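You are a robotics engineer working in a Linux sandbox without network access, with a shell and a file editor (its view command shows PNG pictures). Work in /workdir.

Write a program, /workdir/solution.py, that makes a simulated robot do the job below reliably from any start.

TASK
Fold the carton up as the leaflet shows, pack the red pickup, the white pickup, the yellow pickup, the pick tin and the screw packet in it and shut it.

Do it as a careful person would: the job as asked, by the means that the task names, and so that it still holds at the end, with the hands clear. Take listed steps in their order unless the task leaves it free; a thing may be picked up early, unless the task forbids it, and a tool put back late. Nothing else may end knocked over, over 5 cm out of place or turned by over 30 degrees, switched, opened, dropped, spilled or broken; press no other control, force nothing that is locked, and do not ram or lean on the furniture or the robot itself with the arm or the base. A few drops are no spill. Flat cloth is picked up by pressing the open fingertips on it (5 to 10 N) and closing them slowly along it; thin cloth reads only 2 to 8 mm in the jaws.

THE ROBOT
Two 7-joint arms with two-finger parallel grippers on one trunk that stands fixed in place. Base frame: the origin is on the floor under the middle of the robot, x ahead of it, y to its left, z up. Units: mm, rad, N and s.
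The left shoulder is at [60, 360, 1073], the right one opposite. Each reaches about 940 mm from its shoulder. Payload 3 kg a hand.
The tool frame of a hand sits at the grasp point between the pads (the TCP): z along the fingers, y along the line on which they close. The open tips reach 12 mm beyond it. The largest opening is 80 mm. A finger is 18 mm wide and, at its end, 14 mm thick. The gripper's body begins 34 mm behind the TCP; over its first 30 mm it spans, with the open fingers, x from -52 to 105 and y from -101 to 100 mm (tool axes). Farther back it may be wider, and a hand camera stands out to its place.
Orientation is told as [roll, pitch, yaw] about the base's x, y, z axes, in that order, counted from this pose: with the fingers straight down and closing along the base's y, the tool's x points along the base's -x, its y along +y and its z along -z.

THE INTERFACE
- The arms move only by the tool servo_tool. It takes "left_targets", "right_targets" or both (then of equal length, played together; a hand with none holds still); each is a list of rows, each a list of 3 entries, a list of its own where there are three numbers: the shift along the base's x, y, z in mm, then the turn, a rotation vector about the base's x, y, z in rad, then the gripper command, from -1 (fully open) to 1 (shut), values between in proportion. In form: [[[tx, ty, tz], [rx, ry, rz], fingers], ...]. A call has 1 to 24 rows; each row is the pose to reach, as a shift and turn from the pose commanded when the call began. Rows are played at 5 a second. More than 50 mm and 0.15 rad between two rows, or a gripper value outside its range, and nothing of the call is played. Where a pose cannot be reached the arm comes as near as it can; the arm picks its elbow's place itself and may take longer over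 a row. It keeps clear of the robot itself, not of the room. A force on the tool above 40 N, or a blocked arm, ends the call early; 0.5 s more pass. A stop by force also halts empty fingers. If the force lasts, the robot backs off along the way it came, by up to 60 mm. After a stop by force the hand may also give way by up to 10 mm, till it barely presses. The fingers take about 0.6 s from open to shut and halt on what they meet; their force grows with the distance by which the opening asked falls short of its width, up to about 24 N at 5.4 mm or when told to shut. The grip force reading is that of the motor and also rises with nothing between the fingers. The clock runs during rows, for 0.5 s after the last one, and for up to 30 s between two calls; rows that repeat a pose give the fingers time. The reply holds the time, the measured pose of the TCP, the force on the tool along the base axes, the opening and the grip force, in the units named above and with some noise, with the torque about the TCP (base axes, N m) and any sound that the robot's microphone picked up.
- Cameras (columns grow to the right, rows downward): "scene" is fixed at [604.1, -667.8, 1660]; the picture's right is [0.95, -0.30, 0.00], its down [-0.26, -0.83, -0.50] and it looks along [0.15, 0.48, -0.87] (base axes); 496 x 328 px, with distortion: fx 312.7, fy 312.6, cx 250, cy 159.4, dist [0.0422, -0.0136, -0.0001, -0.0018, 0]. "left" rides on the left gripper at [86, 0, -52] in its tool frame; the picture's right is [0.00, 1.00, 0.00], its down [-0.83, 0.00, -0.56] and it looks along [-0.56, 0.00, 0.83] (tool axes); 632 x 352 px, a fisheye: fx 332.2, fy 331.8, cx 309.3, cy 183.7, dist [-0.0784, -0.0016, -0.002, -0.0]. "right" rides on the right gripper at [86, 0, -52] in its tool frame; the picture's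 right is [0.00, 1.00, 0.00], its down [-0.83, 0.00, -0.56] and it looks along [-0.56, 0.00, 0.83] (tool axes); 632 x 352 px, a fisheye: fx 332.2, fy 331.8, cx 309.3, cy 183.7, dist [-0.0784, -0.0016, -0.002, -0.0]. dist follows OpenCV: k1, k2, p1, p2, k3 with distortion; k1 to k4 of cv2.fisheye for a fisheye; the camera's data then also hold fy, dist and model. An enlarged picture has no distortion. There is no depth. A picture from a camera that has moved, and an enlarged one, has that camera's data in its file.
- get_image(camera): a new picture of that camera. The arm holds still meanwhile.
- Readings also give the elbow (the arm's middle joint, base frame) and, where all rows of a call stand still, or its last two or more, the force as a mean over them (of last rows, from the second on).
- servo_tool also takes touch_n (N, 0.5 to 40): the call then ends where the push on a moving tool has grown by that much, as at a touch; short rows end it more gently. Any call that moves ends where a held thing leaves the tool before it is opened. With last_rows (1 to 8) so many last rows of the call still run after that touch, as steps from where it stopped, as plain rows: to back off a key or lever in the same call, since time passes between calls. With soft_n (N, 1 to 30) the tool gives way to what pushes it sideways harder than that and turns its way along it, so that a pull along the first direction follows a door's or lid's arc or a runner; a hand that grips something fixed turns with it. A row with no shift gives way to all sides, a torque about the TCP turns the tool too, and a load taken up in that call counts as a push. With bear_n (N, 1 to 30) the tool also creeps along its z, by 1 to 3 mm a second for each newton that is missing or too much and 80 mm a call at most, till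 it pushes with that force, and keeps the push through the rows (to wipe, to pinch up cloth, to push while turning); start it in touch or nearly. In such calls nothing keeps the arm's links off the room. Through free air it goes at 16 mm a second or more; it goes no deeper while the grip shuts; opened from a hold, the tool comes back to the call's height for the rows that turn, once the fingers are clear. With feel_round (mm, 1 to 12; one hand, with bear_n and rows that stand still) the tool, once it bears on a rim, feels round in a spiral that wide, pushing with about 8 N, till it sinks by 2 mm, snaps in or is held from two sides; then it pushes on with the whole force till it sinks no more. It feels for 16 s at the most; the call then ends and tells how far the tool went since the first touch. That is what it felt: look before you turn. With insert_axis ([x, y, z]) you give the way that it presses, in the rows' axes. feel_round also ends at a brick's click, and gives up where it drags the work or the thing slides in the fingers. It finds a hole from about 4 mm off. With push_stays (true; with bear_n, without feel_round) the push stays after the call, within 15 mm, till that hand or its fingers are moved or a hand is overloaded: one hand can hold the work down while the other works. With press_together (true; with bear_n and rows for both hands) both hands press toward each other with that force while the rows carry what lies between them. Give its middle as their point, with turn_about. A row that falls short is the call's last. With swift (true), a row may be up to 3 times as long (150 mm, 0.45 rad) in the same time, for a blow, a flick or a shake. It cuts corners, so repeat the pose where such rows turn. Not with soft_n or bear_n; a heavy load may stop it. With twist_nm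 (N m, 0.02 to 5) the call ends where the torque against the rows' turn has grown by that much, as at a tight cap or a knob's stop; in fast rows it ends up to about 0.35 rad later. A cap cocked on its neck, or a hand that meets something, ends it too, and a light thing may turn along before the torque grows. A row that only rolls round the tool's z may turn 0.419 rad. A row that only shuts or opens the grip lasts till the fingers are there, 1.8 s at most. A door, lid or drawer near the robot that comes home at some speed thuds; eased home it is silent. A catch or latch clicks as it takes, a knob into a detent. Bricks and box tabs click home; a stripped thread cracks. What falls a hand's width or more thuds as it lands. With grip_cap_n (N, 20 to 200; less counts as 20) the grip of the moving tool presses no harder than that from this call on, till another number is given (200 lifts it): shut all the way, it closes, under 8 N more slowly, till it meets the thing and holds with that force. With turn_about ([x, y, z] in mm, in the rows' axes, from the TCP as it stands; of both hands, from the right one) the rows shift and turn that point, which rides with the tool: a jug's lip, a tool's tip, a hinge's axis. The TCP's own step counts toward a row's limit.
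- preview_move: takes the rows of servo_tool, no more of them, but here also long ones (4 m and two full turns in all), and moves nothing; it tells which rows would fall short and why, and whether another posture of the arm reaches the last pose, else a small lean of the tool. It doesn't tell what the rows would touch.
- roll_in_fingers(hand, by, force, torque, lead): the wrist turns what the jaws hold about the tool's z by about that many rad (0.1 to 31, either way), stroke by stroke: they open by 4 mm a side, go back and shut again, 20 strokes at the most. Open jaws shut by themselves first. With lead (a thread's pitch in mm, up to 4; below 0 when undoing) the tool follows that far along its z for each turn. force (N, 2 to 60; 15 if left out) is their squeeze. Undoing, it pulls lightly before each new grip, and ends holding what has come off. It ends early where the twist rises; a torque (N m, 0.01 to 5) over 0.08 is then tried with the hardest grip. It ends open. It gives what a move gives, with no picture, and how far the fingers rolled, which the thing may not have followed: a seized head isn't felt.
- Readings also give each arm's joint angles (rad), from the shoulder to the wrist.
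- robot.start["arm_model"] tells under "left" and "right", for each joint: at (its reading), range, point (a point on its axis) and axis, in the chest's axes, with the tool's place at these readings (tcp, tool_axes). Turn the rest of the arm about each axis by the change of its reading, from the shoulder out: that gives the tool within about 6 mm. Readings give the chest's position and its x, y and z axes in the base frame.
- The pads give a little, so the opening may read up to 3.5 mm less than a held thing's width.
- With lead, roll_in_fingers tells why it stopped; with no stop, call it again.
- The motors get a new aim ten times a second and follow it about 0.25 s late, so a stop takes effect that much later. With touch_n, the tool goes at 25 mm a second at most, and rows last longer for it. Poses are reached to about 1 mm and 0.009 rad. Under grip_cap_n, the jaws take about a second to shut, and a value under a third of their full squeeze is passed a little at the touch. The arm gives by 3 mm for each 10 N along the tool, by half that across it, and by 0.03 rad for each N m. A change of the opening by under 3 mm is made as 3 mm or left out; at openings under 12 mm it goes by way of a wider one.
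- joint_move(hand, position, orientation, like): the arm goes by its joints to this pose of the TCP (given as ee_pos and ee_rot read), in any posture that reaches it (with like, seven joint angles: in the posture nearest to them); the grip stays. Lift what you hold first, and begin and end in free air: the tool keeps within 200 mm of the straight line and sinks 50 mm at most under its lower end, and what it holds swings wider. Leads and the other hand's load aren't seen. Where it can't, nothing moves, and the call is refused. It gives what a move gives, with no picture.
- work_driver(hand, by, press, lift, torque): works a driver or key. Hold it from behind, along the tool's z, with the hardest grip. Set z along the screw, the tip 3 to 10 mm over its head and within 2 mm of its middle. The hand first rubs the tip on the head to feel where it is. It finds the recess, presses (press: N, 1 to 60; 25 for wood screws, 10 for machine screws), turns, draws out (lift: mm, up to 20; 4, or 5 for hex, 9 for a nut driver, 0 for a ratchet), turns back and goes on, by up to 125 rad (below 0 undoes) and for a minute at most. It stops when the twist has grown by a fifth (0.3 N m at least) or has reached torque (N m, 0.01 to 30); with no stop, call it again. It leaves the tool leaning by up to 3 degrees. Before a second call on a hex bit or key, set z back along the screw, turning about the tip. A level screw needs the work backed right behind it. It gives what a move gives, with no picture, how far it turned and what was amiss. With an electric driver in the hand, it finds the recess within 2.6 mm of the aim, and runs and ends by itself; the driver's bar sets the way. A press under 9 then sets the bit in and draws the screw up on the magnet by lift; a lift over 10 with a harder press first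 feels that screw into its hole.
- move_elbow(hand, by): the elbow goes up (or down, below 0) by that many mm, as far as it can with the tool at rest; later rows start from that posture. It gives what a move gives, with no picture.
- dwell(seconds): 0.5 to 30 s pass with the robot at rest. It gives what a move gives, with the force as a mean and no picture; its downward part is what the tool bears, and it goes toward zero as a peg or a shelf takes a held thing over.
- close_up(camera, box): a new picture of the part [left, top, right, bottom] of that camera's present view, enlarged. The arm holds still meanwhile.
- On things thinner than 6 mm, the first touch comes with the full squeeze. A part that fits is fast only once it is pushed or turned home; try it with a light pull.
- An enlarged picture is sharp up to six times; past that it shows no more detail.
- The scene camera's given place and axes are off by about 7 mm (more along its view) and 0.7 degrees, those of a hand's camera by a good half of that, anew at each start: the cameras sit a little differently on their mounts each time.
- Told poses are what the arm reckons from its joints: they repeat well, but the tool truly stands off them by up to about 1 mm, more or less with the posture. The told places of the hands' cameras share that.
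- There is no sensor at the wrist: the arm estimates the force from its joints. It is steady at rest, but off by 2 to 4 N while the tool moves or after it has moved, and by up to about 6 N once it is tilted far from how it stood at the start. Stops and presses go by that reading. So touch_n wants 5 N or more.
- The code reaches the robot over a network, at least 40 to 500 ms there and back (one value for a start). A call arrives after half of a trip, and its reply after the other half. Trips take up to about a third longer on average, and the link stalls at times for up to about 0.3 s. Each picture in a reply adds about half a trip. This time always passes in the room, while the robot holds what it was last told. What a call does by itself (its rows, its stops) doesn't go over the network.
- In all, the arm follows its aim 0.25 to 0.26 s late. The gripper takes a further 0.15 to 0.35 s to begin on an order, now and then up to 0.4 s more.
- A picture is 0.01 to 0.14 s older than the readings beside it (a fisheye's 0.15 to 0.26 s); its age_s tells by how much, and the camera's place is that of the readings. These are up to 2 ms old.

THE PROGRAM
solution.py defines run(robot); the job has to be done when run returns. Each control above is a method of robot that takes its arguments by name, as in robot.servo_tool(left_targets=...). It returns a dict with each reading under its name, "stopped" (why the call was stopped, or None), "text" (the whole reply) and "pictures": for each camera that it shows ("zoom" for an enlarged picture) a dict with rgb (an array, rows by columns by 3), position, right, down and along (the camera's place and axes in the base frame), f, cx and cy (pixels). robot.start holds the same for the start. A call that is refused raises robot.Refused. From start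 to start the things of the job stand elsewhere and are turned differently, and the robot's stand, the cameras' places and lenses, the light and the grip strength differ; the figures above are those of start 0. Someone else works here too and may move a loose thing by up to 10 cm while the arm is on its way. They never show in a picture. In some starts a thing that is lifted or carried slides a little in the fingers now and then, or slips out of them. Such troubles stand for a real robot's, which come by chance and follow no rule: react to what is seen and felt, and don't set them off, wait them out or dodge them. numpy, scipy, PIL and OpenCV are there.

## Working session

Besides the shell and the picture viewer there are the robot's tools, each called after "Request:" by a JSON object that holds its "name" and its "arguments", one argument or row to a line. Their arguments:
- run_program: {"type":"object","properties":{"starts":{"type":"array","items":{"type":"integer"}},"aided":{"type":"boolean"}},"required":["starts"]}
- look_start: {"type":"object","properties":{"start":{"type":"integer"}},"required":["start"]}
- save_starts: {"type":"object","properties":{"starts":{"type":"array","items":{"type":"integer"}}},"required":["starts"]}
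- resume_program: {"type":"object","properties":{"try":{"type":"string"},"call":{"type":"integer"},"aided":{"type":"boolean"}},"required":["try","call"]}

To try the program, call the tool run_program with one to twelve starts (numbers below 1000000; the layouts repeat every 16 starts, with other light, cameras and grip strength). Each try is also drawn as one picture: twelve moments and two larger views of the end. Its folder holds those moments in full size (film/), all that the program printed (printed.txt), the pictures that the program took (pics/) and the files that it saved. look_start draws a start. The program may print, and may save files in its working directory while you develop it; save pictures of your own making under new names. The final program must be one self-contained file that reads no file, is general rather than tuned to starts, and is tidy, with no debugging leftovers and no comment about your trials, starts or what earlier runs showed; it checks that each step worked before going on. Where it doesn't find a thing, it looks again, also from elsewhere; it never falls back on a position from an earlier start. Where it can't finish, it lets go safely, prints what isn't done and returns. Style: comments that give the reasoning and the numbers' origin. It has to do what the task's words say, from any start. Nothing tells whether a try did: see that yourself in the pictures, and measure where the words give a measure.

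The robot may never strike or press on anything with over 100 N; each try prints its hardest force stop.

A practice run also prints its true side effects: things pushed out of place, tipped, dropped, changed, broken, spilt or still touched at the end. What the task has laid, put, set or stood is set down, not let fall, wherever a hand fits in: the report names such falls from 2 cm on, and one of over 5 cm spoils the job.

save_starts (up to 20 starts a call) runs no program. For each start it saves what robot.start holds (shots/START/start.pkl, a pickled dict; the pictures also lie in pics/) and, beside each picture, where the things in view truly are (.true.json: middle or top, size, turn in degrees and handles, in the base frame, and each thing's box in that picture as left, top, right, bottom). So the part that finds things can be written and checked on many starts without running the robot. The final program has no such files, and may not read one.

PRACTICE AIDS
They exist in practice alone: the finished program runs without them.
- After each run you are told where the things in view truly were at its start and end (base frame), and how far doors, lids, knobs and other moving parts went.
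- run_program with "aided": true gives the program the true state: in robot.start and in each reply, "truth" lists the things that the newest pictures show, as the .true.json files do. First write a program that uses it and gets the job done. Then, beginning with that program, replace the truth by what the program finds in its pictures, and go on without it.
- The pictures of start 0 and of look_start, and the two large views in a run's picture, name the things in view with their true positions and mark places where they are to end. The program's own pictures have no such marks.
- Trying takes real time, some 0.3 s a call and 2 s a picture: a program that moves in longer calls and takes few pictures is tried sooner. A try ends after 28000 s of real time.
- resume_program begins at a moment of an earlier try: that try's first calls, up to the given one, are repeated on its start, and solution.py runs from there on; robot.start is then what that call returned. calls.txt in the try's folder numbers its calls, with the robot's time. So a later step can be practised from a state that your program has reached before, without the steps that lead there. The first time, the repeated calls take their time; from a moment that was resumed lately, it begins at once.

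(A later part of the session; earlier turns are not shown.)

```bash
cd /workdir; ls; wc -l *.py
```

```text
coll.py
dev.py
dry.py
kin.py
lib0.py
m.py
m2.py
m3.py
m4.py
m5.py
m6.py
m7.py
mk.sh
model.py
mont.py
p1.py
p2.py
p3.py
p4.py
pics
pr.sh
runs
shots
solution.py
start0
t1.py
t2.py
v
vis.py
   30 coll.py
   35 dev.py
   45 dry.py
   37 kin.py
   82 lib0.py
   18 m.py
   14 m2.py
   15 m3.py
   13 m4.py
   16 m5.py
   12 m6.py
   11 m7.py
   26 model.py
   20 mont.py
   74 p1.py
   72 p2.py
  136 p3.py
   13 p4.py
  466 solution.py
   18 t1.py
   12 t2.py
   21 vis.py
 1186 total
```

```bash
cd /workdir; cat lib0.py; cat vis.py; cat model.py; cat dev.py
```

```text
import json, time, pickle, math
import numpy as np, cv2
from scipy.spatial.transform import Rotation as Rot
R0=np.diag([-1.,1.,-1.])
def rot_of(rpy): return Rot.from_euler('xyz',rpy).as_matrix()@R0
def rpy_of(R): return Rot.from_matrix(R@R0).as_euler('xyz')
def rv(v): return Rot.from_rotvec(v).as_matrix()
def vr(R): return Rot.from_matrix(R).as_rotvec()
def Rz(d): return rv([0,0,math.radians(d)])
def Ry(d): return rv([0,math.radians(d),0])
def Rx(d): return rv([math.radians(d),0,0])
def sin(d): return math.sin(math.radians(d))
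def cos(d): return math.cos(math.radians(d))
def A(*a): return np.array(a,float)
L,Rt='left','right'
class Bot:
    def __init__(s,robot):
        s.r=robot; s.last=robot.start; s.p={}; s.R={}; s.g={}; s.truth={}
        for h in('left','right'):
            s.sync(h); w=s.last[h+'_grip_width']; s.g[h]=1 if w<1 else max(-1,1-w/40)
        s.note(robot.start); s.log={}
        import glob
        for f in sorted(glob.glob('/workdir/runs/*/state.pkl'),reverse=True) if s.last['clock']>0 else []:
            try: d=pickle.load(open(f,'rb'))
            except Exception: continue
            k0=s.key(); ds=lambda k:abs(k[0]-k0[0])*2+np.linalg.norm(np.array(k[1:])-k0[1:])
            k=min(d,key=ds) if d else None
            if k and ds(k)<4: s.p,s.R,s.g,tr=d[k]; s.truth={**tr,**s.truth}; print('state from',f[14:-10]); break
        else: print('NO STATE')
    def key(s): return (s.last['clock'],tuple(s.last['left_ee_pos']),tuple(s.last['right_ee_pos']))
    def save(s):
        s.log[s.key()]=(dict(s.p),dict(s.R),dict(s.g),dict(s.truth)); pickle.dump(s.log,open('state.pkl','wb'))
    def note(s,r):
        if "clock" in r: s.last=r
        s.clicks=getattr(s,'clicks',0)+str(r.get('heard','')).count('click')
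        for t in r.get('truth') or []: s.truth[t['name']]=t
        return r
    def sync(s,h):
        s.p[h]=np.array(s.last[h+'_ee_pos'],float); s.R[h]=rot_of(s.last[h+'_ee_rot'])
    def play(s,paths,v=40,w=0.12,**kw):
        """paths: hand -> list of (p,R,g), equal length"""
        cur={h:(s.p[h],s.R[h],s.g[h]) for h in paths}; rows={h:[] for h in paths}
        for i in range(len(next(iter(paths.values())))):
            nx={}
            for h in paths:
                p,R,g=(list(paths[h][i])+[None,None])[:3]
                nx[h]=(cur[h][0] if p is None else np.array(p,float),cur[h][1] if R is None else R,cur[h][2] if g is None else g)
            d={h:nx[h][0]-cur[h][0] for h in paths}; a={h:vr(nx[h][1]@cur[h][1].T) for h in paths}
            n=max(1,max(int(np.ceil(max(np.linalg.norm(d[h])/v,np.linalg.norm(a[h])/w)-1e-6)) for h in paths))
            for h in paths: rows[h]+=[(cur[h][0]+d[h]*k/n,rv(a[h]*k/n)@cur[h][1],nx[h][2]) for k in range(1,n+1)]
            cur=nx
        N=len(rows[h]); i=0
        while i<N:
            m=min(24,N-i)
            for h in paths:
                while m>1 and max(np.linalg.norm(vr(R@s.R[h].T)) for p,R,g in rows[h][i:i+m])>2.6: m-=1
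            r=s.note(s.r.servo_tool(**{h+'_targets':[[list(p-s.p[h]),list(vr(R@s.R[h].T)),float(g)] for p,R,g in rows[h][i:i+m]] for h in paths},**kw)); i+=m
            for h in paths: s.p[h],s.R[h],s.g[h]=rows[h][i-1]
            if r['stopped']:
                print('   stopped:',r['stopped'][:200])
                for h in paths: s.sync(h)
                s.save()
                if 'limit' in r['stopped'] and not getattr(s,'bear',0): raise SystemExit('force')
                return r
            ex=[l for l in r['text'].split('\n') if not l.startswith(('clock','left_','right_','chest','left joints','right joints','stops so far'))]
            if ex:
                print('   note:',str(ex)[:220])
                if 'out of reach' in r['text'] or 'short by' in r['text']:
                    for h in paths: s.sync(h)
                    s.save(); raise SystemError('short')
            s.save()
        return r
    def go(s,h,p=None,R=None,g=None,**kw): return s.play({h:[(p,R,g)]},**kw)
    def look(s,c): r=s.note(s.r.get_image(camera=c)); s.save(); return r['pictures'][c]

def low(R,w=0):
    """offset of the lowest fingertip corner(s) from the TCP"""
    P=np.array([R@A(x,y*(w/2+13.6),12.6) for x in(-9,9) for y in(-1,1)])
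    return P[P[:,2]<P[:,2].min()+.3].mean(0)
def ori(yaw,lx=0,ly=0):
    """fingers down, turned by yaw, the wrist leaning lx degrees toward +x and ly toward +y"""
    return rv(np.radians([-ly,lx,0]))@Rz(yaw)@R0
import numpy as np, cv2
def project(pic,P):
    P=np.asarray(P,float); d=P-pic['position']
    x=d@pic['right']; y=d@pic['down']; z=d@pic['along']
    fy=pic.get('fy',pic['f']); k=pic.get('dist'); m=pic.get('model')
    if m=='fisheye':
        r=np.hypot(x,y); th=np.arctan2(r,z); t2=th*th
        s=th*(1+t2*(k[0]+t2*(k[1]+t2*(k[2]+t2*k[3]))))/np.maximum(r,1e-9)
        u,v=x*s,y*s
    else:
        u,v=x/z,y/z
        if k is not None:
            r2=u*u+v*v; s=1+r2*(k[0]+r2*(k[1]+r2*k[4]))
            u,v=u*s+2*k[2]*u*v+k[3]*(r2+2*u*u), v*s+k[2]*(r2+2*v*v)+2*k[3]*u*v
    return np.stack([u*pic['f']+pic['cx'],v*fy+pic['cy']],-1)
def ortho(pic,c,yaw,xr,yr,z,res):
    a=np.radians(yaw); ex=np.array([np.cos(a),np.sin(a),0]); ey=np.array([-np.sin(a),np.cos(a),0])
    X,Y=np.meshgrid(np.arange(*xr,res),np.arange(yr[1],yr[0],-res))
    P=np.array([c[0],c[1],z])+X[...,None]*ex+Y[...,None]*ey
    uv=project(pic,P).astype(np.float32)
    return cv2.remap(pic['rgb'],uv[...,0],uv[...,1],cv2.INTER_CUBIC)
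# Carton frame: origin under the middle of the base, +y to the front wall, z up.
def _panels():
    def sym(*p): return list(p)+[(-x,y) for x,y in p[::-1]]
    P={'base':(None,None,None,sym((86.5,-86.5),(86.5,86.5))),
       'front':('base',(0,86.5),(0,1),sym((86.5,86.5),(86.5,136))),
       'top':('front',(0,136),(0,1),sym((83,136),(83,142))),
       'inner':('top',(0,142),(0,1),sym((83,142),(80.5,189),(66,189),(66,192),(30,192),(30,189))),
       'back':('base',(0,-86.5),(0,-1),sym((86.5,-136),(86.5,-86.5))),
       'lid':('back',(0,-136),(0,-1),sym((82,-298),(82,-136))),
       'flap':('lid',(0,-298),(0,-1),sym((66,-340),(76,-298)))}
    for s in (1,-1):
        m=lambda *p:[(s*x,y) for x,y in p][::s]
        P['side',s]=('base',(s*86.5,0),(s,0),m((86.5,-83),(135.5,-83),(135.5,83),(86.5,83)))
        P['ear',s,1]=(('side',s),(0,83),(0,1),m((89,83),(133.5,83),(133.5,122),(124,141),(89,141)))
        P['ear',s,-1]=(('side',s),(0,-83),(0,-1),m((89,-141),(124,-141),(133.5,-122),(133.5,-83),(89,-83)))
        P['wing',s]=('lid',(s*82,0),(s,0),m((82,-292),(122,-277),(122,-188),(101,-155),(92,-146),(82,-143)))
    return P
PANELS=_panels()
def fold(angles):
    """Per panel (R, t) that takes its flat points to the folded carton's frame."""
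    T={}
    for n,(parent,at,out,_) in PANELS.items():
        if parent is None: T[n]=(np.eye(3),np.zeros(3)); continue
        R,t=T[parent]; h=A(*at,1.5); Q=rv(A(out[1],-out[0],0)*math.radians(angles.get(n,0)))
        T[n]=(R@Q,t+R@(h-Q@h))
    return T
SHOW=[]
def ang(b,*names):
    sh=lambda n:''.join(w[0] for w in n.split()[1:]).upper()
    return ' '.join("%s=%.0f"%(sh(n),t["now"]) for n,t in sorted(b.truth.items()) if 'now' in t and (abs(t['now'])>1) and (not SHOW or sh(n) in SHOW))+" | %d %d %d y%d t%d"%(*b.truth['carton']['centre'],b.truth['carton']['yaw'],b.truth['carton']['tilt'])
def st(b,hs,tag=''):
    r=b.last
    if isinstance(hs,str): hs=[hs]
    print(tag,r['clock'],*[f"{h[0]}{r[h+'_ee_pos']} e{(np.array(r[h+'_ee_pos'])-b.p[h]).round(1).tolist()} F{r[h+'_contact_force']} w{r[h+'_grip_width']}" for h in hs],ang(b) if b.truth else '')
def G(w): return 1-w/40
def frame(b):
    T=b.truth; c=np.array(T['carton']['centre'],float); c[2]=740
    yaw=(T['carton']['yaw']%360)-180
    C=Rz(yaw)
    return c,C,(lambda x,y,z: c+C@np.array([x,y,z],float))
def zoom(b,q,half=200):
    sc=b.r.start['pictures']['scene'] if 'scene' in b.r.start.get('pictures',{}) else SC
    u,v=project(sc,q); k=sc['f']*half/np.linalg.norm(q-sc['position'])
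    box=[max(0,u-1.5*k),max(0,v-k),min(496,u+1.5*k),min(328,v+k)]
    return b.note(b.r.close_up(camera='scene',box=[int(x) for x in box]))
def sc_pose(H,u,side,a,tau,w,press):
    """scissor pose: holder finger's outer corner at u=-a on the panel; tau tilt (deg); side=+1: tool y along u"""
    t=tau+math.degrees(0.03*press*(w/2+13.6)/1000)*0
    z=A(0,0,1); ey=u*cos(t)+z*sin(t); ez=u*sin(t)-z*cos(t)
    R=np.array([np.cross(side*ey,ez),side*ey,ez]).T
    p=H-u*a+z*(3-press*0.62)+ey*(w/2+13.6)-ez*12.6
    rad=p-A(60,-360,0); rad[2]=0; p=p-rad/np.linalg.norm(rad)*press*0.62*0.25
    return p,R,G(w)
def sc_solve(a,Lf,phi,s):
    E=A(Lf*cos(phi)+1.5*sin(phi)+a,Lf*sin(phi)-1.5*cos(phi)-1.5); D=np.linalg.norm(E)
    tau=math.degrees(math.atan2(E[1],E[0])-math.asin(s/D))
    return tau,math.sqrt(D*D-s*s)-13.6
def s2(b,h,tag=''):
    r=b.last; f=lambda v,n=0:' '.join(f'%.{n}f'%x for x in v)
    print(tag,f"{h[0]} e[{f(np.array(r[h+'_ee_pos'])-b.p[h],1)}] F[{f(r[h+'_contact_force'])}] w{r[h+'_grip_width']:.0f}",ang(b) if b.truth else '')
def sq(b,h,tag=''): print('   q',tag,' '.join('%.2f'%x for x in b.last[h+'_joint angles']))
```

```bash
cd /workdir; cat p1.py; cat p2.py | head -90; cat mk.sh; cat dry.py
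```

```text
SH={L:A(60,360,0),Rt:A(60,-360,0)}
UP=A(0,0,1)
def unit(v): return v/np.linalg.norm(v)
def corner(R,toward,w=0):
    """offset from the TCP of the fingertip corner that leads in a direction"""
    P=np.array([R@A(x,y*(w/2+13.6),12.6) for x in(-9,9) for y in(-1,1)]); s=P@toward
    return P[s>s.max()-.3].mean(0)
def hold(b,h,q,R,w,F,rise=15):
    p=q-corner(R,-UP,w)
    b.go(h,A(*p[:2],max(p[2]+rise,b.p[h][2])),R,G(w)); b.go(h,p+UP*5,v=30)
    d=F*.6; o=unit((p-SH[h])*A(1,1,0))*.25
    b.go(h,p-(UP+o)*d,v=2); s2(b,h,'hold')
def free(b,h,dz=70):
    r=b.last; p=A(*r[h+'_ee_pos']); b.play({h:[(p,),(p+UP*4,)]},v=5); b.go(h,p+UP*dz)
def d2(u,phi): return u*cos(phi)+UP*sin(phi)
def arc(H,u,Lf,R,phi,s,pre):
    lean=math.degrees(math.asin(R[:,2]@u))
    q=H+UP*1.5+Lf*d2(u,phi)-s*d2(u,max(phi,90+lean))+1.5*d2(u,phi-90)
    q=q+(d2(u,phi+90) if phi>90 else -u)*pre
    return q-corner(R,-u-.5*UP)
def lift(b,h,H,u,Lf,R,f1,pre,s=0,f0=0):
    p=arc(H,u,Lf,R,f0,s,-6)
    b.go(h,p+UP*70,R,1); b.go(h,p+UP*6,v=30); b.go(h,p-UP*.9,v=1.5)
    b.play({h:[(arc(H,u,Lf,R,f0,s+.7,pre),),(None,),(None,)]},v=2); s2(b,h,'push')
    b.play({h:[(arc(H,u,Lf,R,x,s+max(0,x-25)*.12,pre*min(1,1.3-x/90)),) for x in np.linspace(f0,f1,10)[1:]]},v=2.5); s2(b,h,f'{f1:.0f}')
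    b.go(h,b.p[h]+u*30+UP*5,v=6); b.go(h,b.p[h]+UP*50); s2(b,h,'rest')
def over(b,h,H,u,Lf,R,f0,f1):
    p=arc(H,u,Lf,R,f0,9,-8)
    b.go(h,p+UP*60,R,1); b.go(h,p,v=20)
    b.play({h:[(arc(H,u,Lf,R,x,9,2),) for x in np.linspace(f0,f1,14)]},v=5); b.note(b.r.dwell(seconds=3)); s2(b,h,f'{f1:.0f}')
    b.play({h:[(arc(H,u,Lf,R,x,9,0),) for x in np.linspace(f1,f1-75,6)]},v=10)
    b.go(h,b.p[h]+UP*50+u*5); s2(b,h,'rest')
def view(b):
    c,C,W=frame(b) if b.truth.get('carton') else (A(720,-200,740),0,0)
    b.go(Rt,A(c[0]+30,c[1],960),ori(0,10,0)); b.look(Rt); return frame(b)
def shove(b,P,n,goal,R):
    """two open fingers on the edge point P (carton frame), pushing along n till the carton stands at goal with yaw 0"""
    c,C,W=frame(b)
    def at(c,C,back=0):
        Q=C@R; o=corner(Q,C@n-.5*UP,80); o[2]=corner(Q,-UP,80)[2]
        return c+C@(P-n*back)+UP*.5-o,Q
    p,Q=at(c,C,12)
    b.go(Rt,p+UP*70,Q,-1); b.go(Rt,p+UP*6,v=30); b.go(Rt,p,v=2); b.go(Rt,at(c,C)[0],v=5)
    b.play({Rt:[at(A(*goal,740),np.eye(3))]},v=8,w=.03)
    b.go(Rt,b.p[Rt]-8*n+UP*70); s2(b,Rt,'shoved')
def sides(b,F=146):
    c,C,W=frame(b); X=C[:,0]
    hold(b,L,W(-35,70,3),C@ori(-90,-8,18),0,22)
    c,C,W=frame(b)
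    lift(b,Rt,W(86.5,62,0),X,49,C@ori(180,0,-15),62,9)
    free(b,L,30)
    b.go(Rt,W(125,20,110),C@ori(90,0,-15),1)
    hold(b,L,W(0,160,3),C@ori(-90,0,8),80,22)
    for sg,n in((1,'left'),(-1,'right')):
        b.go(Rt,W(sg*125,40,110),C@ori(90,0,-15),1); b.look(Rt)
        c,C,W=frame(b)
        over(b,Rt,W(sg*86.5,55,0),sg*C[:,0],49,C@ori(90,0,-15),b.truth[f'carton {n} side']['now'],F)
def ear(b,h,R,sg,fy,F,z):
    c,C,W=frame(b)
    d=lambda t:C@A(-sg*sin(t),fy*cos(t),0)
    lo=corner(R,-UP)[2]
    P=np.array([R@A(x,y,zz) for x in(-9,9) for y in(-13.6,13.6) for zz in(-5,12.6)])
    def at(t,pre=0):
        n=d(t+90); k=np.exp(P@n/1.5); o=(P*k[:,None]).sum(0)/k.sum(); o=o+n*((P@n).max()-o@n)
        p=W(sg*91,fy*83,0)+d(t)*np.interp(t,[40,90,140],[45,33,38])+n*(pre-1.5)-o; p[2]=740+z+np.interp(t,[40,100],[-8,4])-lo; return p
    b.go(h,at(0,-14)+UP*(70-z),R,1); b.go(h,at(0,-14),v=20)
    b.play({h:[(at(t),) for t in np.linspace(0,80,11)]},v=7); s2(b,h,'80')
    b.play({h:[(at(t),) for t in np.linspace(80,F,9)]},v=7)
    b.note(b.r.dwell(seconds=3)); s2(b,h,'dw')
    b.play({h:[(at(t),) for t in np.linspace(F,62,7)]},v=10); b.go(h,b.p[h]+UP*(70-z)); s2(b,h,'rest')
def toward(h,q,yaw,least=0):
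    """fingers down, the wrist leaning to the shoulder as far as the reach asks"""
    d=(SH[h]-q)*A(1,1,0); r=np.linalg.norm(d); lean=max(least,np.interp(r,[775,820,855,880],[0,15,30,45]))
    return ori(yaw,*(d[:2]/r*lean))
def chain(b): return [b.truth['carton '+n]['now'] for n in('front wall','wall top','inner wall')]
def chain_lift(b):
    c,C,W=frame(b); x=-5; h=L; R=C@ori(-90)
    def at(y,z): return W(x,y,z)-R@A(-9,0,12.6)
    b.go(h,at(193,70),R,1); b.go(h,at(193,6),v=30); b.go(h,at(193,-1),v=1.5)
    b.play({h:[(at(189-7,-.7),),(None,),(None,)]},v=2); s2(b,h,'push')
    pol=lambda a,r:(86.5+r*cos(a),r*sin(a)-.7)
    b.go(h,at(*pol(5,95.5)),v=1.5)
    b.play({h:[(at(*pol(*k)),) for k in [(10,95.5),(20,95.5),(30,95),(40,94),(50,93),(60,91),(70,89),(76,88)]]},v=4); s2(b,h,'up')
    b.play({h:[(at(*pol(66,100)),),(at(*pol(50,125)),)]},v=8); s2(b,h,'rest')
def roll(b):
    c,C,W=frame(b); x=-55; h=L; w=40
    R=C@ori(-90,-11,10); Y=C[:,1]
    def at(y,z,R,w,k=(0,6.8)): return W(x,y,z)-R@A(k[0],-w/2-k[1],12.6),R,G(w)
    def under(a):
        t=np.cumsum(a); e=lambda t:A(cos(t),sin(t))
        return A(86.5,1.5)+49.5*e(t[0])+6*e(t[1])+49*e(t[2])+1.5*e(t[2]-90)-10*e(max(t[2],90))+A(9,-1)
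    a0=chain(b); y,z=under(a0)
    b.go(h,*at(y+10,z+50,R,w)); b.go(h,*at(y+10,z,R,w),v=20)
    path=[under(a) for a in [a0]+[a for a in((35,22,8),(49,30,10),(60,30,10),(70,30,8),(80,28,8),(87,28,8)) if sum(a)>sum(a0)+5]]
    b.play({h:[at(*k,R,w) for k in path]},v=5); s2(b,h,'curl')
    for y,z in ((67,77),(66,66),(66,57),(66,49)):
        b.go(h,*at(y,z,R,w),v=4); s2(b,h,f'{z}')
    K=(9,13.6); print(R@A(9,0,0)); x=-62
    b.play({h:[at(60,50,R,w,K),at(43,52,R,w,K)]},v=4); s2(b,h,'slide')
    free(b,Rt,20); b.go(Rt,W(20,-120,150)); s2(b,h,'alone'); 
    Rs=[C@ori(-90*(1-t),-11+3*t,10*(1-t)**2) for t in np.linspace(0,1,10)]
    b.play({h:[at(43,52,Q,w,K) for Q in Rs]},v=8,w=.1); s2(b,h,'pivot'); R=C@ori(0,-5); x=-53
    for y,z,w in ((49,43,40),(49,35,40),(51,28,33),(55,22,28),(55,14,28)):
        b.go(h,*at(y,z,R,w),v=3); s2(b,h,f'{z}')
    p=at(72,11,R,9)[0]
    b.play({h:[(p,R,1),(p,),(p,),(p,),(p,)]},v=3); s2(b,h,'shut')
    for a in (-7,5,-7):
        if b.last['left_grip_width']<11: break
        b.go(h,p,rv(C[:,0]*math.radians(a))@R,w=.03); b.go(h,p,R,w=.03); s2(b,h,f'roll {a}')
    b.go(h,at(72,-3,R,9)[0],v=2); s2(b,h,f'press')
    b.go(h,g=G(13)); s2(b,h,'ease')
    for z in (-7,):
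        b.go(h,at(72,z,R,9)[0],v=2); s2(b,h,f'press {z}')
    b.go(h,p,v=4); b.go(h,p,g=G(40)); b.go(h,p+UP*70); s2(b,h,'open')
def turn(b,yaw1,pivot):
    c,C,W=frame(b); h=Rt; y0=math.degrees(math.atan2(C[1,0],C[0,0])); y0=(y0+90)%360-90
    P=A(0,-90,0); q0=W(*P); q1=A(*pivot,740)
    def at(t):
        Q=Rz(y0+(yaw1-y0)*t); q=q0+(q1-q0)*t-A(25,0,0)*sin(180*t)
        return q+Q@(A(87,-30,38)-P),Q@ori(-90)
    p,R=at(0)
    b.go(h,p+UP*60,R,G(35)); b.go(h,p,v=20); b.go(h,p,g=1); s2(b,h,'pinch')
    b.play({h:[at(t) for t in np.linspace(0,1,19)]},w=.1); s2(b,h,'turned')
    b.go(h,g=G(35)); b.go(h,b.p[h]+UP*70)
def wings(b,F=158):
    c,C,W=frame(b); X=-C[:,0]; D=C@Rz(180)
    hold(b,L,W(35,-262,3),D@ori(-90,-8,18),0,22,60)
    b.go(Rt,W(-125,-220,110),D@ori(135,0,-10),1); b.go(Rt,R=D@ori(180,0,-15))
    c,C,W=frame(b)
    lift(b,Rt,W(-82,-254,0),X,40,D@ori(180,0,-15),62,9)
    free(b,L,30)
    b.go(Rt,W(-125,-180,110),D@ori(90,0,-4),1)
    hold(b,L,W(0,-290,3),D@ori(-90,0,14),80,22)
    for sg,n in((-1,'right'),(1,'left')):
        b.go(Rt,W(sg*115,-196,110),D@ori(90,0,-4),1); b.look(Rt)
        c,C,W=frame(b)
        over(b,Rt,W(sg*82,-200,0),sg*C[:,0],40,D@ori(90,0,-4),b.truth[f'carton {n} lid wing']['now'],F)
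def flap(b,F=140):
    c,C,W=frame(b); D=C@Rz(180); u=-C[:,1]
    free(b,L,70); b.go(L,W(0,-350,90),D@ori(-90),1)
    hold(b,Rt,W(0,-175,3),D@ori(90,0,-3),80,22,60)
    c,C,W=frame(b)
    lift(b,L,W(25,-298,0),u,42,D@ori(-90),62,8)
    b.look(L)
    over(b,L,W(25,-298,0),u,42,D@ori(-90,-4,12),b.truth['carton lid flap']['now'],F)
    free(b,Rt,70)
#!/bin/bash
# usage: mk.sh START < body
cd /workdir; cat lib0.py vis.py model.py dev.py p1.py p2.py p3.py p4.py > solution.py
echo "SC=pickle.load(open('/workdir/shots/$1/start.pkl','rb'))['pictures']['scene']" >> solution.py
cat >> solution.py
"""dry.py RUN CALL: play solution.py on a kinematic stand-in from a saved state (catches typos, reach, arm-arm)"""
import sys,glob,pickle,os,io,contextlib,runpy,numpy as np
from coll import *
run=glob.glob(f'runs/{int(sys.argv[1]):03d}_*')[0]; st=run.split('start')[1]
t=float(open(run+'/calls.txt').read().split('\n')[int(sys.argv[2])-1].split()[1])
best=None
for f in sorted(glob.glob(f'runs/*start{st}/state.pkl')):
    if f.split('/')[1]>run.split('/')[1]: continue
    for k,v in pickle.load(open(f,'rb')).items():
        if best is None or abs(k[0]-t)<=abs(best[0][0]-t)+.05: best=(k,v)
k,(P,R,Gp,T)=best
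if len(sys.argv)>3:
    x,y,a=map(float,sys.argv[3].split(',')); T['carton']={**T['carton'],'centre':[x,y,741],'yaw':a}
    for n in('lid flap','right lid wing','left lid wing'): T['carton '+n]={'name':'carton '+n,'now':20,'centre':[0,0,0]}
S=pickle.load(open(f'/workdir/shots/{int(st)%16}/start.pkl','rb'))
class Mock:
    class Refused(Exception): pass
    def __init__(s):
        s.p=dict(P); s.R=dict(R); s.g=dict(Gp); s.t=k[0]; s.n=0; s.q={h:ikp(K,s.p[h],s.R[h])[0] for h,K in((L,KL),(Rt,KR))}
        s.start={**S,**s.rep()}; s.start['left_ee_pos']=list(k[1]); s.start['right_ee_pos']=list(k[2])
    def rep(s,**kw):
        r={'clock':s.t,'stopped':None,'text':'','truth':list(T.values()) if s.n==0 else [],'pictures':S['pictures']}
        for h in(L,Rt): r.update({h+'_ee_pos':list(s.p[h]),h+'_ee_rot':list(rpy_of(s.R[h])),h+'_grip_width':40*(1-s.g[h]),h+'_contact_force':[0,0,0],h+'_grasp_force':0,h+'_joint angles':list(s.q[h]),h+'_wrist_torque':[0,0,0]})
        return r
    def servo_tool(s,**kw):
        s.n+=1; rows={h:kw[h+'_targets'] for h in(L,Rt) if h+'_targets' in kw}; p0,R0_=dict(s.p),dict(s.R); worst=(99,); err=0; N=len(next(iter(rows.values())))
        for i in range(N):
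            for h in rows:
                d,a,s.g[h]=rows[h][i]; s.p[h]=p0[h]+d; s.R[h]=rv(a)@R0_[h]
                s.q[h],e=(KL if h==L else KR).ik(s.p[h],s.R[h],s.q[h],30)
                if e>1.5:
                    q2,e2=ikp(KL if h==L else KR,s.p[h],s.R[h])
                    if e2<e: s.q[h],e=q2,e2; print(f'call {s.n}: reseed {h}',file=sys.stderr) if e2<1.5 else 0
                if e>err: err,eh,ep=e,h,s.p[h].round()
            if i%2==0 or i==N-1: worst=min(worst,clear(s.q[L],40*(1-s.g[L]),s.q[Rt],40*(1-s.g[Rt])))
        s.t+=N*.2+.6
        if err>1.5: print(f'call {s.n}: {eh} short {err:.0f} at {ep} q4 {s.q[eh][3]:.2f} q7 {s.q[eh][6]:.2f}',file=sys.stderr)
        if worst[0]<35: print(f'call {s.n}: clearance {worst} L{s.p[L].round()} R{s.p[Rt].round()}',file=sys.stderr)
        return s.rep()
    def __getattr__(s,n):
        def f(**kw): s.n+=1; return s.rep()
        return f
os.makedirs('/tmp/dry',exist_ok=True); os.chdir('/tmp/dry'); m=Mock()
with contextlib.redirect_stdout(io.StringIO()): runpy.run_path('/workdir/solution.py')['run'](m)
print('dry ok',m.n,'calls',round(m.t-k[0]),'s')
```

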